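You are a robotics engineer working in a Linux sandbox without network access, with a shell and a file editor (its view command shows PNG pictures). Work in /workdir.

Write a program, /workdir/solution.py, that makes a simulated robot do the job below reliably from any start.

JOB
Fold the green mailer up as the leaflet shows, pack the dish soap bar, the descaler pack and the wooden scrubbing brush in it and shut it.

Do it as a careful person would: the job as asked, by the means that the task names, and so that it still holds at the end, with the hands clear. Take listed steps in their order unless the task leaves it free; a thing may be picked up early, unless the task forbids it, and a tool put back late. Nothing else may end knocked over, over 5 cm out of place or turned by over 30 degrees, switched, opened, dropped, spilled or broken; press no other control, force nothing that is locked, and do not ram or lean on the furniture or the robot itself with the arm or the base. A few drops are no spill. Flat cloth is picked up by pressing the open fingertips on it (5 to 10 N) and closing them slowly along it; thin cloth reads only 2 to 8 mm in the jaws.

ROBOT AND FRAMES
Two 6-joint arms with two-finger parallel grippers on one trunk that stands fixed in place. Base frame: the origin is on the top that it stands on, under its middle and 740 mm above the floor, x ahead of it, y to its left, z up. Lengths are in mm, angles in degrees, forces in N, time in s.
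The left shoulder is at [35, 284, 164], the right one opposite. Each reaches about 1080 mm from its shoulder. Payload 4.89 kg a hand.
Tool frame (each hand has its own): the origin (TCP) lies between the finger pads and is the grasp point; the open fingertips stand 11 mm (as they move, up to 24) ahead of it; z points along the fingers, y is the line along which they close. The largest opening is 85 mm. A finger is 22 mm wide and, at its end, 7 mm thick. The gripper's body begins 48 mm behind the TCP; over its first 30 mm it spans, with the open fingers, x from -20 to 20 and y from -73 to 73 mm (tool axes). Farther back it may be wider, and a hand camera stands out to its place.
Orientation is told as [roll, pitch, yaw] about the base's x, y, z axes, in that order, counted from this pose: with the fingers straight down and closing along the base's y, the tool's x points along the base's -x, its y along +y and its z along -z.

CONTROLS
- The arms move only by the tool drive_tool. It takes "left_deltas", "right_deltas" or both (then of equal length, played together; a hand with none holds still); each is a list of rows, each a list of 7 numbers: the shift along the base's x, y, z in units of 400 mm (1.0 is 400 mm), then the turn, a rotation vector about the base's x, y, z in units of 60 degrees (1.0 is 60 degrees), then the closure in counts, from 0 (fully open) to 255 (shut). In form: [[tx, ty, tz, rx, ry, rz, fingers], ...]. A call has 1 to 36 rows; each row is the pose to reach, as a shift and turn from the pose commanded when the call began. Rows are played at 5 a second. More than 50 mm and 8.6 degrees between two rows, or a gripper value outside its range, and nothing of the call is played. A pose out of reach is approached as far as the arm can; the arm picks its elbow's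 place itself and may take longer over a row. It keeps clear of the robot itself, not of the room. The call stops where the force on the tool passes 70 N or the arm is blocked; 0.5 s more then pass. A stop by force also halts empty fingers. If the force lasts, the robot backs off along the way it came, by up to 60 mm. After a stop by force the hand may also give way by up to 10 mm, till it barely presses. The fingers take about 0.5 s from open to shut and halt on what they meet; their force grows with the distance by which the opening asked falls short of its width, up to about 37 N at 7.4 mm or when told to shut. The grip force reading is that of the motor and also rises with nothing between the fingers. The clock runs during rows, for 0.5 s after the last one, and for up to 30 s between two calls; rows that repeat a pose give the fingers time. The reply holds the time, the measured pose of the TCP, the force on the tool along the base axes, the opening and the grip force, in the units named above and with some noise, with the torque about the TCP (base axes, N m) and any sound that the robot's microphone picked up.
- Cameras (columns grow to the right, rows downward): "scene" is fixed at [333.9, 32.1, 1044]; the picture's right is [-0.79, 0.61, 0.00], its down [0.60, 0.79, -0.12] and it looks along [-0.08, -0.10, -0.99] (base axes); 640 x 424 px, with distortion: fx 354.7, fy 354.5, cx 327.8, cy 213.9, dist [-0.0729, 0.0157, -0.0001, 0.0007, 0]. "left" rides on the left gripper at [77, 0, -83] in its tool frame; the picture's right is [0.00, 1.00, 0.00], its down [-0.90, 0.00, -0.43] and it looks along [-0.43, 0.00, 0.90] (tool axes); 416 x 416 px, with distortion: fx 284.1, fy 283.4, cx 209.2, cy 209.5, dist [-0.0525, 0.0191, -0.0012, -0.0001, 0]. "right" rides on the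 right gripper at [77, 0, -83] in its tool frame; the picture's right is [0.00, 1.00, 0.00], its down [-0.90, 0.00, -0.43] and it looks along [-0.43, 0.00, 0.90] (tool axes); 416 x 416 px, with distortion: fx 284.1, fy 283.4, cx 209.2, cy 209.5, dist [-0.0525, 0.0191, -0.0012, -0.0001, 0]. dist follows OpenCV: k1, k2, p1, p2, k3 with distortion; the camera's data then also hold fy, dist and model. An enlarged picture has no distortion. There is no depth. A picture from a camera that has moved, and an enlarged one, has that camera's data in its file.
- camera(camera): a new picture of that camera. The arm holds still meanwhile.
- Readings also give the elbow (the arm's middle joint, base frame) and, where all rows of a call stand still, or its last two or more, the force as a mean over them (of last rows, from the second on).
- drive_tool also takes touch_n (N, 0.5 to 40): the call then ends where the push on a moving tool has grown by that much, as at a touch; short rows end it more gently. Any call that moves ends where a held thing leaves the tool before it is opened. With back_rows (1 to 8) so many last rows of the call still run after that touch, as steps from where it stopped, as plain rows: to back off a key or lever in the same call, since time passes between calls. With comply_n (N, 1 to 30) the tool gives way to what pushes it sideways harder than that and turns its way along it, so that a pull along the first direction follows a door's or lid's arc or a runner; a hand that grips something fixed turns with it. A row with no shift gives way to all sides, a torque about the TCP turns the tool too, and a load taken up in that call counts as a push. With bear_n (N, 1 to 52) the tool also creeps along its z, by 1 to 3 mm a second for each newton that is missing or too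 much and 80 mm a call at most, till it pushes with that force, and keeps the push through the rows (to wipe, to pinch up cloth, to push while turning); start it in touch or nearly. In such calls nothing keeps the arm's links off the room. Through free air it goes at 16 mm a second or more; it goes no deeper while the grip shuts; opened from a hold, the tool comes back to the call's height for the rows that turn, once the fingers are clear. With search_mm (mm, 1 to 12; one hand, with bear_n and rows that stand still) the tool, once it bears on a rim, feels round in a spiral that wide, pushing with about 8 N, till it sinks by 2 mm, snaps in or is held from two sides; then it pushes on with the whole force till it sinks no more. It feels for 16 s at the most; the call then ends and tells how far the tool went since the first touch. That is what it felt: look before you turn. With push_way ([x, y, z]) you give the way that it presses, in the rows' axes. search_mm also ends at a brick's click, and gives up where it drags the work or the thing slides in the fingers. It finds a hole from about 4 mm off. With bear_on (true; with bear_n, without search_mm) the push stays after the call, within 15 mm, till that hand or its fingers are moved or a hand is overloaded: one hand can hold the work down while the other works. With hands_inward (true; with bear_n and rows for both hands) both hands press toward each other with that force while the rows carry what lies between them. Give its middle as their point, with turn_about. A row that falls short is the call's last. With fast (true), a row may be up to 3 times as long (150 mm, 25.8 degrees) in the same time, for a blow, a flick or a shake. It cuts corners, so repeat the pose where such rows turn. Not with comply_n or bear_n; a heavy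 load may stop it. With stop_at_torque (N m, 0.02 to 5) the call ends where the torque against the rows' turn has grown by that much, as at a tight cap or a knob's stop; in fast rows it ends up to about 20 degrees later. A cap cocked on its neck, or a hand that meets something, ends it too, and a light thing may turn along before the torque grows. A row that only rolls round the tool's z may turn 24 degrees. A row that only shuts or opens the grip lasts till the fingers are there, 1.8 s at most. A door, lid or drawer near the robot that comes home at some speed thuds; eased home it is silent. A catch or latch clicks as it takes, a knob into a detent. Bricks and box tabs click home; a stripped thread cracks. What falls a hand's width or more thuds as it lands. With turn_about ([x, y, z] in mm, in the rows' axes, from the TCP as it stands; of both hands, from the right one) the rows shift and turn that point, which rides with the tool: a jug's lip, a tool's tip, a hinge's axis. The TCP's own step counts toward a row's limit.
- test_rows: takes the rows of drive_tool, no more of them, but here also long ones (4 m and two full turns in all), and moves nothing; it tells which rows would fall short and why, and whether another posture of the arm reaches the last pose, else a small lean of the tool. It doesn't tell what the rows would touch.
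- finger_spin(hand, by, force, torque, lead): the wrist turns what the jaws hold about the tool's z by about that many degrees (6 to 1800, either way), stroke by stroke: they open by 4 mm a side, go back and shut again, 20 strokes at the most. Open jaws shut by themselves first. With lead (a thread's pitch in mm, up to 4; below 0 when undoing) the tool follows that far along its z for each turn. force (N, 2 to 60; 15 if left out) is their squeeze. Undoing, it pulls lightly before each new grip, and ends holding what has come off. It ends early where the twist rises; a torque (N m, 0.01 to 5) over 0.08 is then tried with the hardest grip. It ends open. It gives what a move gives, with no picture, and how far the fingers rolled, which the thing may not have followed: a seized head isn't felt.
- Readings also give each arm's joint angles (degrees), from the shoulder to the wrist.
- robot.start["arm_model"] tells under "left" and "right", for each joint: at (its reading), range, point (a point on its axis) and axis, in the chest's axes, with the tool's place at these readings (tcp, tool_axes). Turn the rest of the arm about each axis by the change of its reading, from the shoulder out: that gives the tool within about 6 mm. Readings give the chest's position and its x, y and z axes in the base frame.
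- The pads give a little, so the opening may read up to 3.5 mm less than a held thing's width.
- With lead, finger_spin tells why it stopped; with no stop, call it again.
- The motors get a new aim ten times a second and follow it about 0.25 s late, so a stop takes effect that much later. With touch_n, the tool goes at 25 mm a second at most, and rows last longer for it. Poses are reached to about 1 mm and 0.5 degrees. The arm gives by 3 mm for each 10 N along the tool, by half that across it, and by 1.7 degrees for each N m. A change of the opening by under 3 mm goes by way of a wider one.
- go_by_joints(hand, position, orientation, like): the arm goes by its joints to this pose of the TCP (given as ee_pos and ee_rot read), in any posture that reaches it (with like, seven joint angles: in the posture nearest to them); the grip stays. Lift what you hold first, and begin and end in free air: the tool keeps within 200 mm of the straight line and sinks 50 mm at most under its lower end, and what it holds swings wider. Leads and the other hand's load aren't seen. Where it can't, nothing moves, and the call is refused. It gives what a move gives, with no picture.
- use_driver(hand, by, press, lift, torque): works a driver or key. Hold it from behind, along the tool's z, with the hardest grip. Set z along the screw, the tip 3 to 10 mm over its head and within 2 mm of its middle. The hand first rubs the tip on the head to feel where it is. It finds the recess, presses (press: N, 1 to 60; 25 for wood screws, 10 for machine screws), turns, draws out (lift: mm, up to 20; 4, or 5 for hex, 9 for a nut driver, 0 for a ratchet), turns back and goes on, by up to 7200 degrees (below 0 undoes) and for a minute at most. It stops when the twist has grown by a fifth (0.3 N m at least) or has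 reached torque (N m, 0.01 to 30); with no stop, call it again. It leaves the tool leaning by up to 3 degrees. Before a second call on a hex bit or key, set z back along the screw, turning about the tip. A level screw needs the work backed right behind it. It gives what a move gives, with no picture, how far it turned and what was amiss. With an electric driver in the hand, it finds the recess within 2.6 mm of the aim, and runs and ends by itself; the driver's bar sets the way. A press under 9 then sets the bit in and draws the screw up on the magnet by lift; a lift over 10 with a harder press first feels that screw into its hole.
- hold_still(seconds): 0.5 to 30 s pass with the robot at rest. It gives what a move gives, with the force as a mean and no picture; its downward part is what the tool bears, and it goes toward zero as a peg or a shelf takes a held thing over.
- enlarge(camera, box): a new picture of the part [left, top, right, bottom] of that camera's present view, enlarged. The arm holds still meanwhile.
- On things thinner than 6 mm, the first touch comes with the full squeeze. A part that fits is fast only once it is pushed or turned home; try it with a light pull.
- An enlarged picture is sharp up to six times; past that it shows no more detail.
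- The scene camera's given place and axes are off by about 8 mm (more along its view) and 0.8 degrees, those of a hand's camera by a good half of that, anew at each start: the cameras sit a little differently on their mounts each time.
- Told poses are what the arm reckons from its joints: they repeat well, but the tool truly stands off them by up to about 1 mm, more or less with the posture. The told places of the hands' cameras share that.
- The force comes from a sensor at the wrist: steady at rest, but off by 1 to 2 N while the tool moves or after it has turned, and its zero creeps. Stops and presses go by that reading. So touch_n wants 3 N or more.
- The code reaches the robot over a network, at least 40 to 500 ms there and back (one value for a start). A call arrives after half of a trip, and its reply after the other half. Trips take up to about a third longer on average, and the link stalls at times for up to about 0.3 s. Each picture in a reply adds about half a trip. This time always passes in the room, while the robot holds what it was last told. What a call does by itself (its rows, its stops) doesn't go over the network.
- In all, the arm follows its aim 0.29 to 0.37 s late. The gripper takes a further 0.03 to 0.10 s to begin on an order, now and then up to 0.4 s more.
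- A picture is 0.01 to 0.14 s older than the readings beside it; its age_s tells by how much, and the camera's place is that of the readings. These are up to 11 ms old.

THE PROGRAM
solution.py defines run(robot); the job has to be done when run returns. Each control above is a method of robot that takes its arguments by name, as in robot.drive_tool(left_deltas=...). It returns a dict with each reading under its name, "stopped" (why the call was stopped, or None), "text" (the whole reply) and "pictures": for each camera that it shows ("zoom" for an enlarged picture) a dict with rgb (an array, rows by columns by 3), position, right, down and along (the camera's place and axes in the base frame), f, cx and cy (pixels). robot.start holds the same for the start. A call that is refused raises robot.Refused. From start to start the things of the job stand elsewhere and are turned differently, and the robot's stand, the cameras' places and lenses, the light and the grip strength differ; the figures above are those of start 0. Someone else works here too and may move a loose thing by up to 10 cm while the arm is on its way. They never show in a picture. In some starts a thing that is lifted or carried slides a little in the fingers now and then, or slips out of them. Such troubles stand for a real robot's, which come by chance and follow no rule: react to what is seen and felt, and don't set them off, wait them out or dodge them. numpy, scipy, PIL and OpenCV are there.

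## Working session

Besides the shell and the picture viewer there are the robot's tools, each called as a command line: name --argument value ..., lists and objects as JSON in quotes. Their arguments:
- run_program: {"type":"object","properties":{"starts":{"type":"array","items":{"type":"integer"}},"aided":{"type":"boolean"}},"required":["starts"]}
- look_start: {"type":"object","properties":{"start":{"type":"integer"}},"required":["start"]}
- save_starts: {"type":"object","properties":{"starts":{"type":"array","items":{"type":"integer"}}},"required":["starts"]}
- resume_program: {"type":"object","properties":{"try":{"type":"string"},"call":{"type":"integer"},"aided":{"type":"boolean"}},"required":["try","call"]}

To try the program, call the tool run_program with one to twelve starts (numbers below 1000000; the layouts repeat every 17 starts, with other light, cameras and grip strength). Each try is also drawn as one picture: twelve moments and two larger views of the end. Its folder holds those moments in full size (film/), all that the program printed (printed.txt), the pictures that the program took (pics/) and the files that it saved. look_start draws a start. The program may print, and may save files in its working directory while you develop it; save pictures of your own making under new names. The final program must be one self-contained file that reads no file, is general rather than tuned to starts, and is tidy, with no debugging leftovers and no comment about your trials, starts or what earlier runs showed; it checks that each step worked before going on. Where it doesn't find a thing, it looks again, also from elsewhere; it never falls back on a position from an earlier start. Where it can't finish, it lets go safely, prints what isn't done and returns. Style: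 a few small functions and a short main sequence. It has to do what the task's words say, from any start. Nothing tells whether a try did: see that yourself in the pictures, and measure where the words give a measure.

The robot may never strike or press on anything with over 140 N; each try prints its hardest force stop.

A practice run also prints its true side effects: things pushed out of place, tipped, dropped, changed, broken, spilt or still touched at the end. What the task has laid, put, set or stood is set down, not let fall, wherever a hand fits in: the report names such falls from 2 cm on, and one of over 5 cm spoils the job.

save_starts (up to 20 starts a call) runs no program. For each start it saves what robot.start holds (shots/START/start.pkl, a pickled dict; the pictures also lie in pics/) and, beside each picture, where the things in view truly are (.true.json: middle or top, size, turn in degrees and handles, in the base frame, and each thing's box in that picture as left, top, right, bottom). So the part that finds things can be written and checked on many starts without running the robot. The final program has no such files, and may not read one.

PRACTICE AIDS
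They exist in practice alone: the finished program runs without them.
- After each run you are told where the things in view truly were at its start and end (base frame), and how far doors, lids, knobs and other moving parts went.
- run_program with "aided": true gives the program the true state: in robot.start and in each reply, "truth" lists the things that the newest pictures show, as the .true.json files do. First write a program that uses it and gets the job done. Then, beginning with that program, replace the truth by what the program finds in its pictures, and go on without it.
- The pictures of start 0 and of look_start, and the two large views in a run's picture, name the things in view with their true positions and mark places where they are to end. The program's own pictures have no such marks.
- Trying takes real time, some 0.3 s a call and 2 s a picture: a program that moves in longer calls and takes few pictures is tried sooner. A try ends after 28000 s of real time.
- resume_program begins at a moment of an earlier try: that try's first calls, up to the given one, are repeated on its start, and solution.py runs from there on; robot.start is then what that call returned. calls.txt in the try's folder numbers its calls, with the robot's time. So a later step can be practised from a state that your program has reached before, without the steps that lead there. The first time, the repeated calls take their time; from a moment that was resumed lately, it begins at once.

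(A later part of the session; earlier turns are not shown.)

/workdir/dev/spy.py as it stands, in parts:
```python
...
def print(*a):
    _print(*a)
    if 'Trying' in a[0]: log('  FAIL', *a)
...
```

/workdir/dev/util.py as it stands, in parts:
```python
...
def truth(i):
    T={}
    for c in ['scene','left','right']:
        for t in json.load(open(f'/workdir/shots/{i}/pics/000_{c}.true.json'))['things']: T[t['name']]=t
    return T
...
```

```bash
cd /workdir/dev; cat steps.py
```

```text
# Where the mailer stands for each stage, as (x, y, heading of v), when it starts on the robot's right.
WALLS_AT, FAR_EARS_AT, SIDES_AT, NEAR_WING_AT, LID_AT = (255, -185, 170), (255, -170, 197), (255, -160, 213), (255, -140, 230), (230, -95, 178)
TURNING_AT = (175, -250, 90), (218, -285, 135)
FRONT_WALL, TUCK_FLAP = (-HALF_V, -90, WALL), (HALF_V + WALL + LID, 90, TUCK)

Good = namedtuple("Good", "name length width tint contrast u")
GOODS = (Good("dish soap bar", 76, 46, (0, 1, -1), 0.14, 53), Good("descaler pack", 84, 42, (0, -1, 1), 0.17, -55),
         Good("wooden scrubbing brush", 88, 36, (1, -1, 0), 0.045, -2))


def raised(pose, height):
    return np.r_[pose[:2], max(pose[2], height), pose[3:]]


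def lifted(pose, by):
    return pose + np.r_[0, 0, by, 0, 0, 0, 0]


def with_gap(pose, gap):
    return np.r_[pose[:6], gap]


def aloft(poses, height):
    """These hands' poses drawn back and up together till the lower one has this height."""
    rise = max(0, height - min(pose[2] for pose in poses.values()))
    ups = {hand: np.clip(height + 60 - pose[2], 0, rise) for hand, pose in poses.items()}
    return {hand: pose + np.r_[pose[3:5] * min(ups[hand], 70) / 70, ups[hand], 0, 0, 0, 0] for hand, pose in poses.items()}


def retried(step):
    """Make a step of the job let go, look anew and begin again when it fails."""
    def persist(job, *details):
        for _ in range(3):
            try:
                return step(job, *details)
            except Failed as trouble:
                print(f"Trying again: {trouble}.")
                job.let_go()
                (job.look if job.brought else job.find_blank)()
        return step(job, *details)

    return persist


class Flap:
    """The front wall or the tuck flap while its crease lies on the table, worked by one hand at `u`."""

    def __init__(self, frame, part, hand, u, camera=180):
        self.frame, self.part, self.hand, self.u, self.camera, self.length = frame, part, hand, u, camera, part[2]
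        self.hinge, self.out = np.array([u, part[0], CARD / 2]), np.append(way(part[1]), 0)

    def point(self, angle, radius, under=0.0):
        cos, sin = way(angle)
        return self.hinge + self.out * (radius * cos + under * sin) + Z * (radius * sin - under * cos)

    def push(self, angle, bite, drop=0, gap=50, lean=5):
        """The outer finger's toe is `drop` mm below the point of the flap that is `bite` mm in from its edge."""
        cos, sin = way(lean)
        tip = self.point(angle, self.length - bite, CARD / 2) - drop * Z - gap / 2 * (self.out * cos - Z * sin)
        return self.frame.pose(self.hand, tip, lean * self.out[:2], self.camera, gap)

    def pinch(self, frame):
        return frame.pose(self.hand, self.point(90, self.length - 18), (0, 0), self.camera)


class Job:
    """The near hand is the one on the mailer's side of the robot; u counts toward the far hand."""

    def __init__(self, robot):
        self.arms, self.frame = Arms(robot), Frame((0, 0), 0, 1)
        self.mounts = {hand: np.zeros(6) for hand in HANDS}
        self.creased, self.walls, self.packed = set(), set(), []
        self.height, self.brought = 110, False
        self.far, self.near = HANDS

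    def station(self, x, y, heading):
        return Frame((x, y * self.frame.flip), heading * self.frame.flip, self.frame.flip)

    def rest(self, hand):
        return np.array([430, SIDE[hand] * (200 if hand == self.far else 320), 260, 0, 0, 180, 50.0])

    def fly(self, goals, above=0, height=None):
        """Draw the hands up and back, take them over, and down to `above` mm over these poses."""
        arms = self.arms
        starts, ends = ({**arms.pose, **aloft({hand: poses[hand] for hand in goals}, height or self.height)} for poses in (arms.pose, goals))
        stops = detour(starts, ends)
        paths = {hand: [pose for a, b in zip(stops, stops[1:]) for pose in (a[hand], (a[hand] + b[hand]) / 2)]
                 + [ends[hand], lifted(goal, above)] for hand, goal in goals.items()}
        arms.move(paths)

    def alone(self, hand, pose):
        """One hand at a pose and the other out of its way."""
        return {**{other: self.rest(other) for other in HANDS}, hand: pose}

    def release(self, hand, gap=40):
        self.arms.move({hand: [with_gap(self.arms.pose[hand], gap)] * 2})

    def pinches_card(self, hand):
        return 1 < self.arms.gap(hand) < 6

    # Seeing

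    def view(self, hand, target, tint, height=330, roll=180, shift=0):
        """Look down at the target with a hand's camera, from the nearest place that the arm reaches with ease."""
        def viewpoint(eye):
            heading = arm_swing(hand, np.r_[eye, height, 0, 0, 0, 85]) + roll
            lean = np.degrees(np.arctan((eye - target[:2]) / (height + 110))) - 12 * way(heading)
            return np.r_[eye - 1.7 * lean - 75 * way(heading), height, lean, heading, 85]

        eyes = np.linspace(target[:2] + [0, shift * SIDE[hand]], (330, 80 * SIDE[hand]), 16)
        self.fly(self.alone(hand, max(map(viewpoint, eyes), key=lambda pose: min(40, clearance(self.alone(hand, pose))))))
        return View(self.arms.picture(hand), tint, self.mounts[hand])

    def find_blank(self):
        outline = np.vstack([lay_out(HALF_BLANK, CARD, side) for side in (1, -1)])
        for hand in (None, *HANDS):
            view = self.view(hand, np.array([180, 190 * SIDE[hand]]), GREEN, 400) if hand else View(self.arms.picture("scene"), GREEN)
            score, found = view.search([outline], range(0, 360, 4), 1, 8, (0, 0.15))
            if score > 0.05:
                break
        check(score > 0.05, "the flat mailer is nowhere to be seen")
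        middle = found.to_base((0, 50, 0))
        flip = 1 if middle[1] < 0 else -1
        self.far, self.near = HANDS[::flip]
        views = [self.view(self.far, middle, GREEN, 350, roll, shift) for roll, shift in ((90, 0), (180, 250), (270, 0))]
        score, found = max((view.search([outline], range(0, 360, 2), flip, 6, (0, 0.15)) for view in views[::2]), key=lambda best: best[0])
        check(score > 0.06, "the flat mailer is not where it seemed to be")
        self.frame = fit(views, outline, found, calibrate=True)

    def outline(self):
        """The edges of the half-folded mailer that show from above."""
        parts = []
        for side in (1, -1):
            if side in self.walls:
                parts += [lay_out([(12, -58), (93, -58)], 64, side), lay_out([(99.5, -58), (99.5, 45)], 64, side)]
            elif side not in self.creased:
                parts.append(lay_out([(170, -56), (229, -53), (229, 53), (170, 56)], CARD + 8 * len(self.walls), side))
        return np.vstack(parts)

    def look(self):
        """Find the mailer anew; gives the view."""
        for height in (330, 420, 330):
            view = self.view(self.far, self.frame.to_base((0, -15, 0)), GREEN, height, 180 + 90 * self.frame.flip)
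            score, found = view.search([self.outline()], self.frame.v_heading + np.arange(-30, 31, 2), self.frame.flip, 4, (0, 0.15))
            if score > 0.06:
                shift, self.frame = np.linalg.norm(found.origin - self.frame.origin), fit([view], self.outline(), found)
                if score > 0.09 and shift < 30:
                    return view
        raise Failed("the mailer was lost from sight")

    def gone(self, points):
        """Look whether the card has left these places."""
        view = self.look()
        return not (view.at(self.frame.to_base(points)) > 0.1).any()

    # Front and back wall

    def pressing(self, hand, spot, toward, lean=25, camera=0):
        """The pose in which the fingertips rest on the card at `spot`, the wrist leaning `toward` degrees."""
        cos, sin = way(lean)
        return self.frame.pose(hand, [*(spot - 11 * cos * way(toward)), CARD + 11 * sin], lean * way(toward), toward + camera)

    def hold_down(self, holder, hold, others=None, height=None):
        """One hand presses the mailer to the table; the other may go to its place meanwhile."""
        goals = {holder: hold, **(others or {})}
        self.fly(goals, 10, height)
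        before = self.arms.force(holder)[2]
        self.arms.move({hand: [lifted(pose, -15 * (hand == holder))] for hand, pose in goals.items()}, step=7)
        check(self.arms.force(holder)[2] - before > 20, "the mailer could not be held down")

    def stand_up(self, flap, holder, hold):
        """Raise a flap, at first by the friction of a finger pad on its edge, and pinch it upright."""
        arms, hand = self.arms, flap.hand
        if flap.part in self.creased:
            self.hold_down(holder, hold, {hand: flap.push(34, -8, 15)})
        else:
            self.hold_down(holder, hold, {hand: flap.push(0, -6, 2)})
            free = arms.force(hand)
            for _ in range(3):
                arms.move({hand: [flap.push(0, 8, 2)]}, step=4)
                missing = 18 - (arms.force(hand) - free) @ self.frame.axes @ flap.out
                if abs(missing) < 3:
                    break
                flap.length -= np.clip(missing / 4, -3, 3)
            check(missing < 10, "the flap's edge was not felt")
            arms.move({hand: [flap.push(a, min(8, 10 - a / 14)) for a in (2, 5, 9, 14, 20, 27, 34, 42, 50, 58, 58)]})
            arms.move({hand: [flap.push(55, -6), flap.push(30, -6), flap.push(5, -6)]}, step=15)
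            arms.move({hand: [flap.push(15, 4, 15), flap.push(20, 5, 15), flap.push(27, 4, 15)]}, step=6)
        scoop = [flap.push(a, max(0, 6 - a / 12), 15, 50 - (a - 25) * 0.43, 5 - (a - 25) / 13) for a in range(34, 91, 8)]
        arms.move({hand: scoop + [flap.push(90, 18, 0, gap, 0) for gap in (22, 12, 6)] + [flap.pinch(self.frame)] * 2})
        self.creased.discard(flap.part)
        check(self.pinches_card(hand), "the flap did not come up")
        self.creased.add(flap.part)

    def shove(self):
        """Turn the blank by its edge, so that its near ear comes out from under the arm's foot."""
        start, end = self.side_pose(1, 198, -70, -0.5), self.side_pose(1, 240, 15, -0.5)
        self.fly(self.alone(self.far, start), 10)
        self.arms.move({self.far: [start, end]}, step=8)
        self.find_blank()

    @retried
    def bring(self):
        """Slide the blank to where both hands reach it, by whichever of its two ends points ahead."""
        if np.linalg.norm((self.frame.to_base((-150, -85, 0)) - SHOULDER[self.near])[:2]) < 90:
            self.shove()
        lid_ahead = self.frame.axes[0, 1] > 0
        part, v = (TUCK_FLAP, 160) if lid_ahead else (FRONT_WALL, 22)
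        frames = [self.frame]
        for place in (*TURNING_AT, WALLS_AT) if lid_ahead else (WALLS_AT,):
            frames += frames[-1].toward(self.station(*place))[1:]
        plans = []
        for (hand, holder), u, camera in product(((self.near, self.far), (self.far, self.near)), (30, -30, 65, -65), (180, 0)):
            flap = Flap(self.frame, part, hand, u, camera)
            path = [flap.pinch(frame) for frame in frames]
            room = min(clearance(self.alone(hand, pose)) for pose in path)
            for toward, back in product(range(0, 181, 20), (0, 180)) if room > -10 else ():
                hold = self.pressing(holder, (u, v), -np.sign(part[1]) * toward, 40, back)
                first, last = ({holder: hold, hand: pose} for pose in (flap.push(0, -8), flap.push(90, 18, 0, 22, 0)))
                rooms = [room, *map(clearance, (aloft(first, self.height), first, last, {**last, **aloft({holder: hold}, self.height)}))]
                plans.append((min(rooms) + min(rooms[1], 40) / 10 + 5 * (hand == self.near), flap, holder, hold, path))
        check(plans, "the blank lies out of the hands' reach")
        room, flap, holder, hold, path = max(plans, key=lambda plan: plan[0])
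        self.stand_up(flap, holder, hold)
        self.fly({holder: self.rest(holder)})
        self.arms.move({flap.hand: path + path[-1:]}, step=15)
        self.arms.move({flap.hand: [Flap(frames[-1], part, flap.hand, flap.u, flap.camera).push(a, 0, 12, 50, 0) for a in (65, 50, 35)]})
        self.frame = frames[-1]
        self.look()
        check(np.linalg.norm(self.frame.origin - frames[-1].origin) < 40, "the blank did not come along")
        self.brought = True

    @retried
    def front_wall(self):
        arms, hand = self.arms, self.near
        flap, aside = (Flap(self.frame, FRONT_WALL, hand, u) for u in (30, -35))
        self.stand_up(flap, self.far, self.pressing(self.far, (35, 22), 45, 34))
        over = [aside.push(a, 13, 0, 22, 0) for a in range(70, 151, 10)]
        arms.move({hand: [flap.push(90, 18, 0, 22, 0), aside.push(90, 18, 0, 22, 0)] + over[2:]}, step=20)
        arms.wait(8)
        arms.move({hand: over[::-1]})

    @retried
    def grip_tuck(self):
        self.stand_up(Flap(self.frame, TUCK_FLAP, self.near, 20), self.far, self.pressing(self.far, (20, 160), -50, 38))
        self.hold_down(self.far, self.pressing(self.far, (150, 0), 0, 32))

    def back_wall(self):
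        """Lift the lid by its tuck flap and bend the back wall well past upright, since card springs back."""
        def carry(angle):
            lean, length = -0.7 * max(0, angle - 100), WALL + LID + 1 + 1.5 * max(0, 1 - angle / 70)
            v, z = [HALF_V, CARD / 2] + length * way(angle) + (TUCK - 18) * way(90 - lean)
            return self.frame.pose(hand, (20, v, z), (0, lean), 180)

        arms, hand = self.arms, self.near
        self.grip_tuck()
        self.height = 250
        arms.move({hand: [carry(angle) for angle in (*range(4, 145, 4), 147, 150)]})
        arms.wait(8)
        arms.move({hand: [carry(angle) for angle in range(145, 84, -5)]})
        check(self.pinches_card(hand), "the lid slipped from the fingers")
        self.release(hand, 70)

    def slide(self, place):
        """Slide the mailer by its front wall, which also sets that wall upright again."""
        frames = self.frame.toward(self.station(*place))
        plans = [(hand, [Flap(frame, FRONT_WALL, hand, u, camera).pinch(frame) for frame in frames])
                 for hand, u, camera in product((self.near, self.far), (30, -30), (180, 0))]
        hand, path = max(plans, key=lambda plan: min(30, *(clearance({plan[0]: pose}) for pose in plan[1])))
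        self.fly(self.alone(hand, with_gap(path[0], 50)))
        self.arms.move({hand: path[:1] * 3})
        check(self.pinches_card(hand), "the front wall does not stand")
        self.arms.move({hand: path + path[-1:] + [with_gap(path[-1], 30)] * 2}, step=15)
        self.frame = frames[-1]
        self.look()

    # Ears and side walls

    def hands(self, side):
        """The hand on this side of the mailer and the other one."""
        return (self.far, self.near)[::side]

    def side_pose(self, side, u, v, z, lean=(0, 0), heading=-90, gap=0):
        """A pose of the hand on this side, given as for the side where u is positive."""
        return self.frame.pose(self.hands(side)[0], (side * u, v, z), (side * lean[0], lean[1]), 90 + side * (heading - 90), gap)

    @retried
    def ears(self, side):
        arms, (hand, holder) = self.arms, self.hands(side)
        self.slide(FAR_EARS_AT if side > 0 else SIDES_AT)
        back = [self.side_pose(side, u, v, z, lean * way(toward), max(toward, -53)) for u, v, z, lean, toward in (
            (154, 92, 17, 26, 0), (145, 80, 17, 27, 0), (142, 45, 17, 27, -10), (128, 28, 17, 24, -40), (103, 20, 17, 20, -65),
            (80, 20, 16, 20, -65), (64, 27, 13, 20, -65), (61, 36, 11, 20, -65))]
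        front = [self.side_pose(side, u, v, z, lean * way(toward)) for u, v, z, lean, toward in (
            (135, -90, 13, 6, -90), (135, -50, 12, 18, -70), (122, -28, 11, 18, -40), (92, -20, 23, 15, -10),
            (66, -25, 17, 10, 0), (57, -34, 13, 8, 10))]
        self.hold_down(holder, self.pressing(holder, (-50 * side - 5, -3), 90 + 90 * side, 15, 15 * side - 10), {hand: back[0]})
        arms.move({hand: back[1:]}, step=12)
        arms.move({hand: back[:3:-1] + [self.side_pose(side, 125, 15, 17, 20 * way(-65), -53)]}, step=15)
        self.fly({hand: front[0]}, 10)
        arms.move({hand: front}, step=12)
        arms.move({hand: [self.side_pose(side, u, v, z, (8, -8)) for u, v, z in ((57, -20, 13), (60, 5, 20), (70, 10, 75))]}, step=12)
        check(self.gone([(135 * side, v, 55) for v in range(-85, -60, 3)]), "an ear still sticks out")

    def jaws(self, side, u, z, gap, lean=0):
        """The pose astride a side flap with the outer finger's toe at (u, z), leaning outward."""
        cos, sin = way(lean)
        return self.side_pose(side, u - gap / 2 * cos, 0, z + gap / 2 * sin, (lean, -7), gap=gap)

    def hold_side(self, side, others):
        """Pinch this side's wall down by the floor or, while there is no wall, its back ear."""
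        arms, hand = self.arms, self.hands(side)[0]
        if side in self.walls:
            self.fly({hand: self.jaws(side, 113, 8, 36), **others})
            arms.move({hand: [self.jaws(side, 95, 8, 0)] * 3 + [self.jaws(side, 95, -6, 0)]}, step=7)
        else:
            self.fly({hand: self.side_pose(side, 97, 36, 11, (0, -8), gap=36), **others})
            arms.move({hand: [self.side_pose(side, 95, 36, 11, (0, -8))] * 4 + [self.side_pose(side, 95, 34, 6, (0, -22))]}, step=2)
            arms.move({hand: [self.side_pose(side, 95, 34, -4, (0, -22))]}, step=4)
        check(1 < arms.gap(hand) < 13, "the mailer's side could not be gripped")

    def raise_side(self, side):
        """Tip the mailer so that the side flap lifts, stand the flap up and bend its upper half inward."""
        arms, (hand, holder) = self.arms, self.hands(side)
        level = arms.pose[holder]
        arms.move({holder: [level + np.r_[0, 0, 3, -20 * side * self.frame.axes[:2, 0], 0, 0]]}, step=0.5)
        arms.move({hand: [self.jaws(side, 225, 88, 60, 20), self.jaws(side, 196, 88, 60, 20)]}, step=8)
        arms.move({hand: [self.jaws(side, 155, 92, 60, 10)], holder: [level]}, step=4)
        arms.move({hand: [self.jaws(side, 100, 95, 50)]}, step=8)
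        for a in range(20, 101, 20):
            arms.move({hand: [self.jaws(side, 98 - 32 * way(a)[1], 66 + 30 * way(a)[0], 50)]}, step=5)
        arms.move({hand: [self.jaws(side, *at) for at in ((80, 100, 50), (125, 135, 55), (226, 135, 58), (226, 78, 58))]}, step=20)
        arms.move({hand: [self.jaws(side, 109, 76, 58)] * 2}, step=10)

    def roll_in(self, side):
        """Roll the side flap over the ears, squeeze it and press it down till its tabs click home."""
        arms, hand, clicks = self.arms, self.hands(side)[0], self.arms.clicks
        for at in ((106, 58, 54), (105, 45, 50, -3), (106, 33, 46, -7), (108, 25, 40, -10), (110, 21, 35, -12),
                   (103, 19, 17, -6), (99, 19, 7), (95.5, 19, 0), (99, 14, 7), (112, 17, 36)):
            arms.move({hand: [self.jaws(side, *at)] * 2}, step=10)
            if at[2] == 0 and arms.gap(hand) > 1.5 * CARD:
                self.creased.add(side)
        top = self.side_pose(side, 93, 0, 66, (0, -7))
        arms.move({hand: [self.jaws(side, 112, 85, 36), lifted(top, 19), lifted(top, 6)]}, step=15)
        arms.move({hand: [lifted(top, -10)] * 3}, step=2)
        arms.move({hand: [lifted(top, 25)]}, step=10)
        check(arms.clicks > clicks, "the side wall's tabs did not click home")

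    @retried
    def side_wall(self, side):
        arms, (hand, holder) = self.arms, self.hands(side)
        if side in self.walls:
            return
        if not self.walls:
            self.slide(SIDES_AT)
        self.hold_side(-side, {hand: self.jaws(side, 225, 135, 60, 20)})
        if side in self.creased:
            arms.move({hand: [self.jaws(side, *at) for at in ((165, 135, 85), (155, 45, 85), (125, 55, 85), (104, 58, 80))]}, step=10)
        else:
            self.raise_side(side)
        self.roll_in(side)
        self.walls.add(side)
        arms.move({holder: [with_gap(lifted(arms.pose[holder], 14), 30)] * 3}, step=7)
        self.look()

    # Wings

    def on_front(self, side, z=53, gap=0):
        """The pose in which the hand on this side pinches the front wall."""
        return self.side_pose(side, 35, -HALF_V - 1, z, (30, 0), 0, gap)

    def hold_front(self, side, place):
        """Slide the box to a place by its front wall and hold it down there."""
        hand, path = self.hands(side)[0], []
        self.fly(self.alone(hand, self.on_front(side, gap=40)), 0, 110)
        self.arms.move({hand: [self.on_front(side)] * 3})
        check(self.pinches_card(hand), "the front wall could not be gripped")
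        for self.frame in self.frame.toward(self.station(*place)):
            path.append(self.on_front(side))
        self.arms.move({hand: path + [path[-1], self.on_front(side, 44)]}, step=15)

    @retried
    def wing(self, side):
        arms, (hand, holder) = self.arms, self.hands(side)
        self.hold_front(-side, LID_AT if side > 0 else NEAR_WING_AT)
        path = [self.side_pose(side, u, v, 106, lean * way(toward)) for u, v, lean, toward in (
            (180, 10, 8, 0), (175, 80, 8, 40), (136, 88, 14, 60), (136, 66, 16, 60), (133, 52, 18, 50), (124, 37, 22, 30),
            (108, 26, 28, 10), (90, 20, 30, -10), (72, 20, 30, -30), (56, 28, 27, -55), (47, 42, 28, -80), (47, 54, 30, -90),
            (50, 30, 25, -90), (60, -10, 25, -90), (150, -30, 10, -90))]
        self.fly({hand: path[0]}, 0, 110)
        arms.move({hand: path[1:3]})
        arms.move({hand: path[3:8]}, step=10)
        arms.move({hand: path[8:-1]}, step=10)
        arms.move({hand: path[-1:]})
        arms.move({holder: [self.on_front(-side), self.on_front(-side, gap=30)]})
        check(self.gone([(125 * side, v, 135) for v in range(55, 90, 3)]), "a wing of the lid still sticks out")

    # Goods

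    def spot(self, good, view):
        """The frame of a good in a view, with v along its length, or None."""
        corners = np.array([(1, -1), (1, 1), (-1, 1), (-1, -1), (1, -1)]) * [good.width / 2, good.length / 2]
        sides = [lay_out(corners[i:i + 2], 24) for i in range(4)]
        score, found = view.search(sides, range(0, 180, 6), 1, 3, taken=map(self.frame.to_base, self.packed))
        return fit([view], np.vstack(sides), found) if score > good.contrast else None

    def find(self, good):
        for x, y, roll in ((230, 220, 180), (220, 20, 180), (140, 300, 90), (330, 300, 270), (100, -200, 180)):
            found = self.spot(good, self.view(self.far, self.station(x, y, 0).origin, good.tint, 330, roll))
            found = found and self.spot(good, self.view(self.far, found.origin, good.tint, 160, roll))
            if found:
                return found
        raise Failed(f"the {good.name} is nowhere to be seen")

    def inside(self, found):
        """Whether a good was seen in the mailer; its place there is noted."""
        if found and (abs(self.frame.from_base(found.origin)[:2]) < (80, 45)).all():
            self.packed.append(self.frame.from_base(found.origin))
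            return True
        return False

    def lower(self, hand, depth):
        """Go down till something is felt and ease off; gives the pose."""
        self.arms.move({hand: [lifted(self.arms.pose[hand], -depth)]}, step=4, touch_n=4)
        return lifted(self.arms.pose[hand], 2)

    def holds(self, hand, good):
        return abs(self.arms.gap(hand) - good.width) < 3

    def pick(self, good, found):
        """Grip a good across its width, as squarely as the arm has room for; gives the hand's lean along the good."""
        hand, plans = self.far, []
        for heading, lean, tilt, twist in product((90, -90), (10, 18, 26), (0, 10, -10), (0, 10, -10)):
            pose = found.pose(hand, (0, 0, 40), (tilt, lean * np.sign(heading)), heading + twist, good.width + 24)
            room = min(14, clearance({hand: lifted(pose, -30)}))
            plans.append((room - 0.3 * (lean + abs(twist)) - 0.8 * abs(tilt), lean, tilt, pose))
        _, lean, tilt, pose = max(plans, key=lambda plan: plan[0])
        self.fly({hand: pose}, 0, 70)
        pose = lifted(self.lower(hand, 40), 6 - 0.18 * lean - 0.35 * abs(tilt))
        self.arms.move({hand: [lifted(pose, 4 + 0.2 * abs(tilt))] * 3 + [with_gap(pose, good.width)] + [with_gap(pose, good.width - 14)] * 2})
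        check(self.holds(hand, good), f"the {good.name} was not gripped")
        return lean

    @retried
    def pack(self, good):
        """Set a good down near the middle, where the hand has room, and push it to its place."""
        def at(u, z, gap=good.width - 14, v=4):
            return self.frame.pose(hand, (u, v, z), (0, -lean), -90, gap)

        found = self.find(good)
        if self.inside(found):
            return
        arms, hand, lean, first = self.arms, self.far, self.pick(good, found), np.clip(good.u, -20, 20)
        taken, carry = arms.pose[hand], [at(175, 60, v=-45), at(170, 85, v=-45), at(first, 85, v=-45), at(first, 85)]
        self.fly({hand: carry[0]}, 0, 60)
        arms.move({hand: carry[1:]}, step=30)
        check(self.holds(hand, good), f"the {good.name} slipped out")
        z = self.lower(hand, 82)[2]
        if z >= 48:
            arms.move({hand: carry[::-1]}, step=30)
            self.fly({hand: taken}, 25, 60)
        check(self.holds(hand, good) and z < 48, f"the {good.name} did not go into the mailer")
        arms.move({hand: [at(first, z)] * 2 + [at(first, z, good.width + 4)] * 3 + [at(first, z + 24, good.width + 4)]}, step=10)
        if first != good.u and z < 24:
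            back = np.sign(good.u) * (good.width / 2 + 10.5)
            start = at(first - 1.09 * back, 35, 0, 6)
            arms.move({hand: [start, start, lifted(start, -25), at(good.u - back, 10, 0, 6), at(0, 14, 0)]}, step=7)
        arms.move({hand: [at(0, 45, arms.pose[hand][6]), at(0, 100, arms.pose[hand][6], -10)]})
        view = self.look()
        check(self.inside(self.spot(good, View(view.picture, good.tint, view.mount))), f"the {good.name} does not lie in the mailer")

    # Lid

    @retried
    def crease_tuck(self):
        def pinch(lid, pitch, gap=0, radius=TUCK - 20):
            v, z = [HALF_V + 4, WALL + 1] + LID * way(90 + lid) + radius * way(90 + pitch)
            return self.side_pose(1, 25, v, z, (0, -pitch), 0, gap)

        arms, hand = self.arms, self.far
        self.hold_front(-1, LID_AT)
        arms.move({self.near: [self.on_front(-1), self.on_front(-1, gap=30)]})
        self.hold_down(self.near, self.side_pose(-1, 103, -5, 65, (22, -8), 0), height=100)
        self.fly({hand: pinch(-5, -5, 70)})
        arms.move({hand: [pinch(-5, -5)] * 4})
        check(self.pinches_card(hand), "the tuck flap could not be gripped")
        arms.move({hand: [pinch(-min(15, 5 + a / 2), a) for a in range(0, 76, 5)]})
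        arms.wait(3)
        arms.move({hand: [pinch(-a / 5, a) for a in (65, 55, 45, 40)] + [pinch(-8, 40, 40)] * 3 + [pinch(-8, 40, 40, TUCK + 15)]})

    def on_lid(self, slope, toe, gap, lean):
        """The pose whose front toe is at `toe` (v, z) from the tuck flap's crease, while the lid rises at `slope`."""
        crease = [HALF_V + np.interp(slope, (75, 88), (-1, 4)), WALL + 1] + LID * way(180 - slope)
        return self.side_pose(1, 25, *crease + toe + gap / 2 * way(lean), (0, -lean), 0, gap)

    def swing_lid(self):
        """Lead the lid down with one toe on it and the other on the tuck flap, which is bent in to pass the front wall."""
        def astride(slope, fold, radius, gap=None):
            lean = np.interp(slope, (30, 70), (22, 0))
            toe = radius * way(180 - slope + fold) + CARD / 2 * way(90 - slope + fold)
            return self.on_lid(slope, toe, gap or (2 + radius * way(fold)[1]) / way(slope + lean)[1], lean)

        def lead(*at):
            arms.move({hand: [astride(*at)]}, step=6)
            return arms.force(hand)[2]

        arms, hand = self.arms, self.far
        arms.move({hand: [raised(arms.pose[hand], 250), raised(astride(97, 25, 44, 70), 245)]})
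        for at in ((97, 25, 42, 70), (95, 42, 39, 70), (88, 55, 38, 70), (83, 70, 38, 70), (80, 85, 38, 70), (78, 100, 38, 60),
                   (76, 106, 38), (70, 108, 38), (60, 110, 38), (50, 113, 37)):
            lead(*at)
        for fold in (117, 124, 131):
            free = lead(40, fold - 2, 35)
            if all(lead(*at) - free < 4 for at in ((30, fold, 33), (26.5, fold, 31), (23, fold - 2, 28))):
                return lead(19, 108, 22)
        raise Failed("the tuck flap does not pass the front wall")

    def shut(self):
        arms, hand = self.arms, self.far
        *path, ease = (self.on_lid(slope, [0, 2] - 25 * way(180 - slope) - 60 * way(lean), 60, lean)
                       for slope, lean in ((14, 12), (8, 0), (3, -8), (-2, -8), (6, -8)))
        self.swing_lid()
        for pose in path:
            arms.move({hand: [pose]}, step=5)
        arms.wait(8)
        pressed = arms.force(hand)[2]
        arms.move({hand: [ease]}, step=4)
        arms.wait(1)
        eased = arms.force(hand)[2]
        arms.move({hand: [lifted(ease, 80)], self.near: [lifted(arms.pose[self.near], 40)]}, step=10)
        arms.wait(1)
        check(pressed - arms.force(hand)[2] < 20 and eased - arms.force(hand)[2] < 1.2, "the lid does not stay shut")
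        check(self.gone([(u, v, 60) for u in (-40, 0, 40) for v in (-80, 80)]), "the tuck flap did not go in")
```

```bash
cd /workdir/dev; cat main.py; cat b.sh; cat f1.py; cat spy.py; cat t8.py
```

```text
    def let_go(self):
        """Set down what is carried, open the fingers and draw both hands back."""
        arms = self.arms
        for hand in HANDS:
            with suppress(Failed):
                carrying = arms.gap(hand) > max(20, arms.pose[hand][6] + 6)
                pose = self.lower(hand, arms.pose[hand][2]) if carrying else arms.pose[hand]
                pose = with_gap(pose, min(85, arms.gap(hand) + (6 if carrying else 20)))
                arms.move({hand: [pose] * 3 + [lifted(pose, 30)]}, step=10)
        self.fly({hand: self.rest(hand) for hand in HANDS})


def plan(job):
    return [("find the mailer", job.find_blank), ("bring it within reach", job.bring),
            ("fold up the front wall", job.front_wall), ("fold up the back wall", job.back_wall),
            ("turn in the far ears", job.ears, 1), ("turn in the near ears", job.ears, -1),
            ("roll in the near side wall", job.side_wall, -1), ("roll in the far side wall", job.side_wall, 1),
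            ("fold the near wing", job.wing, -1), ("fold the far wing", job.wing, 1),
            *((f"pack the {good.name}", job.pack, good) for good in GOODS),
            ("fold the tuck flap", job.crease_tuck), ("shut the lid", job.shut)]


def run(robot):
    job = Job(robot)
    steps = plan(job)
    try:
        while steps:
            _, step, *details = steps[0]
            step(*details)
            steps.pop(0)
        print("The mailer is folded, packed and shut.")
    except (Failed, robot.Refused) as trouble:
        print(f"Stopped: {trouble}. Not done: {', '.join(step[0] for step in steps)}.")
    with suppress(Failed, robot.Refused):
        job.let_go()
#!/bin/bash
cd /workdir/dev; e=$1; shift; cat core.py sight.py steps.py main.py spy.py $e.py > ../solution.py; python mock.py "$@"
def run(robot): dev(robot)

# ---------------------------------------------------------------- dev only
np.set_printoptions(suppress=True, precision=1, linewidth=200)
_log = open('log.txt', 'w')
def log(*a):
    _log.write(' '.join(map(str, a)) + '\n'); _log.flush()
_print = print
def print(*a):
    _print(*a)
    if 'Trying' in a[0]: log('  FAIL', *a)
class Spy:
    def __init__(s, robot):
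        s._r = robot; s.start = robot.start; s.Refused = robot.Refused; s.n = 0; s.T = {}; s.arms = None; s.F = None; s.tag = ''; s.last = {}
        s.note(robot.start)
    def note(s, r):
        o = []
        for t in sorted(r.get('truth') or [], key=lambda t: t['name']):
            n = t['name']; s.T[n.replace('green mailer ', '')] = t
            if n in ('green mailer', 'dish soap bar', 'descaler pack', 'wooden scrubbing brush', 'bread board', 'mailer leaflet'):
                v = np.r_[t['centre'], t['yaw'], t.get('tilt', 0)]
                if abs(v - s.last.get(n, 0)).max() > 1.2:
                    s.last[n] = v; c = t['centre'] if n[0] in 'gbm' or not s.F or abs(s.F.from_base(t['centre'])[:2]).max() > 100 else s.F.from_base(t['centre'])
                    o.append(f"{n.split()[-1]}{[int(round(x)) for x in c]},{t['yaw']:.0f},{v[4]:.0f}".replace(' ', ''))
            elif 'now' in t and abs(t['now'] - s.last.get(n, 0)) > 2: s.last[n] = t['now']; o.append(''.join(w[0] for w in n.split()[2:]).upper() + f"{t['now']:.0f}")
        return ' '.join(o)
    def state(s, *states):
        if type(s._r).__name__ == 'Mock': s._r.states, s._r.J = states, s.J
    def frame(s, flip):
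        t = s.T['green mailer']; s.F = Frame(t['centre'], t['yaw'] + 90, flip); return s.F
    def __getattr__(s, name):
        def call(**kw):
            import sys
            r = getattr(s._r, name)(**kw); s.n += 1; st = s.note(r); o = []
            f = sys._getframe(1); names = []
            while f and f.f_code.co_name != 'run':
                if f.f_code.co_name not in ('move', 'wait', 'picture', 'fly_alone', 'logged', 'persist', 'dev'): names.append(f.f_code.co_name)
                f = f.f_back
            M = s.F.axes if s.F else np.eye(3)
            if 'left_ee_pos' in r and s.arms:
                for h in HANDS:
                    e = ''
                    if h + '_deltas' in kw:
                        e = f"e{M.T @ (np.array(r[h + '_ee_pos']) - s.arms.aim[h][0] - 400 * np.array(kw[h + '_deltas'][-1][:3]))} g{r[h + '_finger_gap']} "
                    o.append(f"{h[0].upper()} {e}F{M.T @ r[h + '_contact_force']}")
            ex = [l for l in r['text'].split('\n') if not l.startswith(('left_', 'right_', 'time', 'chest', 'stops so far', 'left joints allow', 'right joints allow'))] if name in ('drive_tool', 'hold_still') else ''
            log(' '.join(f"#{s.n} t{r.get('time', 0):.0f} {'<'.join(names[:2])} {s.tag} {kw.get('camera', '')} {' '.join(o)} | {st} {ex or ''}".split()))
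            return r
        return call
def variant(robot):
    return int(np.argmin(abs(np.array([427.8,462.7,448.3,453.4,444.1,453.9])-robot.start['pictures']['scene']['f'])))

S0=dict(FW=86,BW=80,L=4,TF=3); S1=dict(S0,RBE=88,RFE=88); S2=dict(S1,LBE=88,LFE=88); S3=dict(S2,BW=86,LOW=90,LWT=90,LIW=90); S4=dict(S3,ROW=90,RWT=90,RIW=90); S5=dict(S4,LLW=97); S6=dict(S5,RLW=97)
STATES=[[],[],[],[],[S0],[S1],[S2],[S3],[S4],[S5],[S6],[S6],[S6],[S6],[]]
def dev(robot, first=0, last=99, at=None, tries=True, fix=None):
    global View, fit, check
    mock = type(robot).__name__ == 'Mock'
    robot = Spy(robot); J = robot.J = Job(robot); A = robot.arms = J.arms
    T = robot.T.get('green mailer')
    if first:
        flip = 1 if T['centre'][1] < 0 else -1; J.far, J.near = HANDS[::flip]; J.frame = Frame(T['centre'], T['yaw'] + 90, flip); robot.F = J.frame
        J.brought = first > 1; J.height = 250 if first > 3 else 110; J.walls = set([-1, 1][:max(0, first - 6)])
        if first > 1: J.creased = {FRONT_WALL if flip > 0 else TUCK_FLAP}
        if at and mock: J.frame = J.station(*at)
        if fix is not None: J.mounts[J.far][:] = fix
    if mock:
        class View:
            picture = mount = None
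            def __init__(s, *a): pass
            def search(s, sides, H, flip, *a): return 1, Frame(T['centre'], T['yaw'] + 90, flip) if len(H) > 80 else J.frame
            def at(s, p): return np.zeros(1)
        fit = lambda v, o, f, **k: f
        check = lambda *a: None
        import util
        J.spot = lambda g, v: Frame(robot.T[g.name]['centre'], robot.T[g.name]['yaw'], 1)
        def lower(h, d): A.move({h: [np.r_[A.pose[h][:2], 9, A.pose[h][3:]]]}); return A.pose[h]
        J.lower = lower
    else:
        fit0, search0 = fit, View.search
        def search(s, *a, **k):
            r = search0(s, *a, **k); robot.score = r[0]; return r
        View.search = search
        def fit(views, outline, frame, **k):
            f = fit0(views, outline, frame, **k); w = outline[:, 0, 0].max()
            name = next((g.name for g in GOODS if abs(g.width / 2 - w) < .1), 'green mailer'); t = robot.T.get(name)
            if name[0] == 'g': robot.F = f
            e = f"err {f.from_base(t['centre'])[:2]} {wrap(f.v_heading - t['yaw'], 90):.1f}" if t else ''
            log(f"  SEE {name.split()[-1]} {robot.score:.3f} {f.origin[:2]} {f.v_heading:.1f} {e} {np.round(views[0].mount, 2).tolist() if k else ''}".replace('.', ','))
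            return f
    for i, (name, step, *d) in list(enumerate(plan(J)))[first:last + 1]:
        robot.state(*STATES[i]); log(f'== {i} {name} @{robot.n}')
        def logged(*d):
            try: step(*d)
            except Failed as e: log('  FAIL', e); raise
        try: logged(*d)
        except Failed as e: print('not done:', name, e); return
    J.let_go(); A.picture('scene'); T = robot.T
    if not T: return log('== end')
    pass; F = Frame(T['green mailer']['centre'], T['green mailer']['yaw'] + 90, J.frame.flip)
    log('== end', *(np.int32(F.from_base(T[g.name]['centre'])) for g in GOODS), *(T.get(n, {}).get('now') for n in ('lid', 'tuck flap', 'left lid wing', 'right lid wing')))
import sys,io,contextlib; a,b=map(int,sys.argv[1:3]); sys.argv=['x']
import mock, util, numpy as np
S=mock.S
import cv2
def layout(k):
    r=np.random.default_rng(k); B=k%4==3
    while 1:
        c=[r.uniform(0,170),r.uniform(100,260),2] if B else [r.uniform(90,320),r.uniform(-260,-90),2]
        yaw=r.uniform(52,130)-180*B; F=S['Frame'](c,yaw+90,1)
        O=np.float32(F.to_base([(u,v,0) for u,v in S['HALF_BLANK']]+[(-u,v,0) for u,v in S['HALF_BLANK'][::-1]])[:,:2])
        if all(cv2.pointPolygonTest(O,p,True)<-d for p,d in (((60.,420.),65),((60.,-420.),65))): break
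    G=S['Frame']((r.uniform(140,300),r.uniform(130,285)*(-1 if B else 1)),r.uniform(0,360),1)
    T=util.truth(2 if B else 0); T['green mailer'].update(centre=c,yaw=yaw)
    for n,u in (('dish soap bar',-72),('wooden scrubbing brush',0),('descaler pack',72)): T[n].update(centre=list(G.to_base((u,0,18))),yaw=G.v_heading)
    st=util.start(2 if B else 0); st['truth']=list(T.values())
    return st,f"{k} m({c[0]:.0f},{c[1]:.0f},{yaw:.0f}) b({G.origin[0]:.0f},{G.origin[1]:.0f},{G.v_heading:.0f}) mast{-cv2.pointPolygonTest(O,(0.,0.),True):.0f}"
for k in range(a,b):
    st,d=layout(k); o=io.StringIO(); W={}
    with contextlib.redirect_stdout(o):
        m=mock.Mock(st); S['dev'](m,0,1); W.update(m.worst)
        m=mock.Mock(st); S['dev'](m,10,12,at=S['LID_AT']); W.update(m.worst)
    H={k.split(':')[0]+'<'+k.split('<')[-1].split(':')[0]+' '+a:v for k,h in m.hits.items() for a,v in h.items() if v<2 and 'floor' not in a}
    W={'<'.join(x.split(':')[0] for x in k.split('<')[:2]):v for k,v in W.items() if v[0]<3}
    if W or H or o.getvalue(): print(d,o.getvalue().split('\n')[-2:][0],W,H)
```

```bash
cd /workdir/dev; cat mock.py; cat ed.py; nproc; ./b.sh f1 0 2 | cut -c1-400
```

```text
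import sys,os,pickle,numpy as np
from scipy.spatial.transform import Rotation as Rot
sys.path.insert(0,'/workdir/dev'); import kin,util,geo
os.chdir('/tmp'); S={}; exec(compile(open('/workdir/solution.py').read(),'sol','exec'),S)
D=np.diag([-1.,1,-1])
class Mock:
    Refused=RuntimeError
    def __init__(s,st):
        s.start=st; s.t=0; s.worst={}; s.hits={}; s.states=[]; s.J=None
        s.P={h:(np.array(st[h+'_ee_pos']),Rot.from_euler('xyz',st[h+'_ee_rot'],degrees=True).as_matrix()@D,85) for h in ('left','right')}; s.q={}
    def read(s):
        r={'stopped':None,'text':'','time':s.t,'pictures':{c:None for c in('scene','left','right','zoom')}}
        for h,(p,R,g) in s.P.items():
            z=(p+(np.sqrt(57**2-(g/2-5.5)**2)-32.6)*R[:,2])[2]-11*abs(R[2,0])
            if s.states and 'LIW' in s.states[0] and 85<abs(s.J.frame.from_base(p)[0])<120 and abs(s.J.frame.from_base(p)[1])<60: z-=60
            r.update({h+'_ee_pos':p,h+'_ee_rot':Rot.from_matrix(R@D).as_euler('xyz',degrees=True),h+'_finger_gap':g,h+'_grasp_force':0,h+'_ft_torque':np.zeros(3),h+'_contact_force':np.array([0,0,2.7*max(0,3-z)])})
        return r
    def pose(s,h):
        p,R,g=s.P[h]; up=-R[:,2]; lean=S['way'](S['bearing'](up))*np.degrees(np.arccos(np.clip(up[2],-1,1)))
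        q=np.array([0,0,0,*lean,S['bearing'](S['turn']([lean[1],-lean[0],0],1)@R[:,0]),g]); q[:3]=p-S['tool_frame'](q)[0]; return q
    def drive_tool(s,**kw):
        f=sys._getframe(2); names=[]
        while f and f.f_code.co_name!='<module>':
            if f.f_code.co_name not in('move','call','fly_alone','logged','persist','dev','run'): names.append(f'{f.f_code.co_name}:{f.f_lineno}')
            f=f.f_back
        tag='<'.join(names[:3]); H=[h for h in s.P if h+'_deltas' in kw]; P0=dict(s.P); n=len(kw[H[0]+'_deltas']); s.t+=n*.2+.8
        for i in range(n):
            for h in H:
                r=np.array(kw[h+'_deltas'][i]); p=P0[h][0]+400*r[:3]; R=Rot.from_rotvec(np.radians(60*r[3:6])).as_matrix()@P0[h][1]
                if np.linalg.norm(p-s.P[h][0])>50 or np.degrees(Rot.from_matrix(R@s.P[h][1].T).magnitude())>8.6: s.note(tag,-99,'STEP')
                s.P[h]=(p,R,85-r[6]/3); a=kin.ik(h,p,R)
                if a is None: s.note(tag,-99,h+' noik'); continue
                q=a[0]; m=np.minimum(q-kin.LO,kin.HI-q); s.note(tag,m.min()+10,f'{h} joint{m.argmin()} {q[m.argmin()]:.0f}')
                if h in s.q and abs(q-s.q[h]).max()>30: s.note(tag,-98,f'{h} jump{abs(q-s.q[h]).argmax()}')
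                s.q[h]=q
            B={h:S['arm_balls'](h,s.pose(h)) for h in s.P}
            ap=lambda a,b:(S['cdist'](a[:,:3],b[:,:3])-a[:,3:]-b[:,3]).min()
            for h in H: s.note(tag,ap(B[h][0],B[h][2])-10,h+' self'); s.note(tag,ap(np.vstack(B[h][1:3]),S['MAST']),h+' mast')
            for h in H:
                for A in s.states:
                    o=geo.touch(s.J.frame,*s.P[h],A); T,bn=geo.box(A)
                    for nm,b in (('root',B[h][0]),('fore',B[h][1]),('wrist',B[h][2][:12])):
                        d,j=T.query(s.J.frame.from_base(b[:,:3])); d=d-b[:,3]
                        if d.min()<6: o[nm+'/'+bn[j[d.argmin()]]]=d.min()
                    for k,d in o.items():
                        e=s.hits.setdefault(tag,{}); e[h[0]+':'+k]=min(e.get(h[0]+':'+k,9),int(d))
            s.note(tag,ap(*[np.vstack(B[h][:3]) for h in B]),'arms')
        return s.read()
    def note(s,tag,v,why):
        if v<s.worst.get(tag,(8,))[0]: s.worst[tag]=(round(v),why)
    def hold_still(s,seconds): s.t+=seconds; return s.read()
    def camera(s,**k): return s.read()
    enlarge=camera
_fr=S['Spy'].frame
S['Spy'].frame=lambda s,flip: s.__dict__['J'].frame if 'J' in s.__dict__ else _fr(s,flip)
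if __name__=='__main__':
  for i in sys.argv[1:]:
    if i.isdigit():
        st=util.start(int(i)); st['truth']=list(util.truth(int(i)).values())
    else: st=pickle.load(open('/workdir/'+i,'rb'))
    m=Mock(st); S['run'](m); print(i,f't={m.t:.0f}',m.worst)
    for k,v in m.hits.items():
        v={a:b for a,b in v.items() if any(w in k for w in('fly','pack','let_go')) or not any(w in a for w in('pad/','heel/','knuckle/','link/'))}
        if v: print('  ',k,' '.join(f'{a}{b}' for a,b in v.items()))
def sub(f,*pairs):
    s=open(f).read()
    for a,b in zip(pairs[::2],pairs[1::2]):
        assert s.count(a)==1,(s.count(a),a)
        s=s.replace(a,b)
    open(f,'w').write(s)
2
0 t=648 {'hold_down:511<ears:640': (3, 'left mast'), 'ears:641': (8, 'left mast')}
   hold_down:511<ears:640 r:wrist/TF-14
   ears:641 l:sbox/RLW1 r:sbox/LLW1
   ears:644 r:wrist/TF3
   fly:432<hold_down:509<ears:640 r:root/L4
   fly:432<hold_side:660<side_wall:699 l:sbox/RLW1 l:sbox/L0
   hold_side:661<side_wall:699 l:sbox/RLW0 l:sbox/L1
   raise_side:669<side_wall:703 r:wrist/TF-7
   raise_side:671<side_wall:703 r:wrist/TF-10
   roll_in:683<side_wall:704 r:wrist/TF5
   side_wall:706 r:wrist/TF-3
   fly:432<hold_side:657<side_wall:699 r:wrist/TF1
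   hold_side:658<side_wall:699 r:wrist/TF-10
   fly:432<hold_front:718<wing:728 r:link/LLW3
   fly:432<hold_front:718<crease_tuck:824 r:link/LLW3
2 t=657 {'hold_down:511<ears:640': (3, 'right mast'), 'ears:641': (8, 'right mast')}
   hold_down:511<ears:640 l:wrist/TF-14
   ears:641 r:sbox/RLW1 l:sbox/LLW1
   ears:644 l:wrist/TF3
   fly:432<hold_down:509<ears:640 l:root/L4
   fly:432<hold_side:660<side_wall:699 r:sbox/RLW1 r:sbox/L0
   hold_side:661<side_wall:699 r:sbox/RLW0 r:sbox/L1
   raise_side:669<side_wall:703 l:wrist/TF-7
   raise_side:671<side_wall:703 l:wrist/TF-10
   roll_in:683<side_wall:704 l:wrist/TF5
   side_wall:706 l:wrist/TF-3
   fly:432<hold_side:657<side_wall:699 l:wrist/TF1
   hold_side:658<side_wall:699 l:wrist/TF-10
   fly:432<hold_front:718<wing:728 l:link/LLW3
   lower:987<pack:801 r:pad/floor2
   pack:806 r:pad/floor2
   pack:810 r:pad/floor3
   fly:432<hold_front:718<crease_tuck:824 l:link/LLW3
```

```bash
cd /workdir/dev; cat util.py | head -40; python - <<'E'
import util, numpy as np
for k in range(17):
    T=util.truth(k)
    print(k, *[f"{n.split()[-1]}{[int(x) for x in T[n]['centre'][:2]]},{T[n]['yaw']:.0f}" for n in ('green mailer','bread board','dish soap bar','wooden scrubbing brush','descaler pack') if n in T])
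E
```

```text
import numpy as np, cv2, json, pickle
from PIL import Image
def project(p, P):
    P=np.asarray(P,float)-np.asarray(p['position'])
    z=P@np.asarray(p['along']); x=P@np.asarray(p['right'])/z; y=P@np.asarray(p['down'])/z
    if p.get('dist') is not None:
        k1,k2,p1,p2,k3=p['dist']; r=x*x+y*y; g=1+k1*r+k2*r*r+k3*r**3
        x,y=x*g+2*p1*x*y+p2*(r+2*x*x), y*g+p1*(r+2*y*y)+2*p2*x*y
    return np.stack([p['f']*x+p['cx'], p.get('fy',p['f'])*y+p['cy']],-1)
def topview(p, x0,x1,y0,y1,s=1.,z=0):
    # rows: x decreasing; cols: y decreasing
    X,Y=np.meshgrid(np.arange(x1,x0,-s),np.arange(y1,y0,-s),indexing='ij')
    uv=project(p,np.stack([X,Y,0*X+z],-1)).astype(np.float32)
    return cv2.remap(p['rgb'],uv[...,0],uv[...,1],cv2.INTER_CUBIC)
def loadpic(f):
    p=json.load(open(f[:-4]+'.json')); p['rgb']=np.array(Image.open(f).convert('RGB'))
    for k in ['position','right','down','along']: p[k]=np.array(p[k])
    return p
def start(i): return pickle.load(open(f'/workdir/shots/{i}/start.pkl','rb'))
def truth(i):
    T={}
    for c in ['scene','left','right']:
        for t in json.load(open(f'/workdir/shots/{i}/pics/000_{c}.true.json'))['things']: T[t['name']]=t
    return T
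def sheet(ims,n,fn,size=None):
    ims=[Image.fromarray(i) if isinstance(i,np.ndarray) else (Image.open(i) if isinstance(i,str) else i) for i in ims]
    if size: ims=[i.resize((int(i.width*size/i.height),size),Image.LANCZOS) for i in ims]
    w=max(i.width for i in ims);h=max(i.height for i in ims)
    W=Image.new('RGB',(w*n,h*((len(ims)+n-1)//n)))
    for j,im in enumerate(ims): W.paste(im,(w*(j%n),h*(j//n)))
    W.save(fn)
0 mailer[260, -187],123 board[269, 185],-19 bar[246, 117],-16 brush[269, 185],-22 pack[293, 253],-21
1 mailer[309, -147],57 bar[213, 258],-134 brush[262, 206],-140 pack[312, 153],-139
2 mailer[18, 212],-70 bar[136, -255],-64 brush[202, -227],-70 pack[269, -199],-69
3 mailer[292, -204],115 board[174, 230],-52 bar[118, 185],-49 brush[174, 230],-55 pack[231, 274],-54
4 mailer[96, -198],57 bar[207, 333],-165 brush[222, 262],-171 pack[237, 191],-170
5 mailer[240, -248],99 board[270, 206],174 bar[277, 278],177 brush[270, 206],171 pack[263, 135],172
6 mailer[179, -128],124 bar[348, 272],87 brush[277, 280],81 pack[205, 287],82
7 mailer[278, -245],114 bar[312, 215],50 brush[260, 264],44 pack[207, 314],45
8 mailer[274, -239],70 bar[282, 239],142 brush[235, 185],136 pack[188, 131],137
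9 mailer[177, -123],128 bar[208, 160],-53 brush[268, 200],-59 pack[328, 240],-58
10 mailer[276, -243],88 bar[136, 128],-13 brush[156, 198],-19 pack[175, 267],-18
11 mailer[180, -98],111 bar[262, 300],171 brush[247, 230],165 pack[232, 159],166
12 mailer[218, -169],56 board[209, 243],56 bar[268, 202],59 brush[209, 243],53 pack[149, 283],54
13 mailer[231, -191],62 bar[154, 226],-62 brush[219, 257],-68 pack[284, 288],-67
14 mailer[279, -209],55 board[295, 132],-79 bar[224, 119],-76 brush[295, 132],-82 pack[366, 145],-81
15 mailer[146, 243],-110 bar[98, -180],-133 brush[148, -233],-139 pack[197, -285],-138
16 mailer[273, -128],81 bar[120, 227],-86 brush[192, 227],-92 pack[264, 228],-91
```

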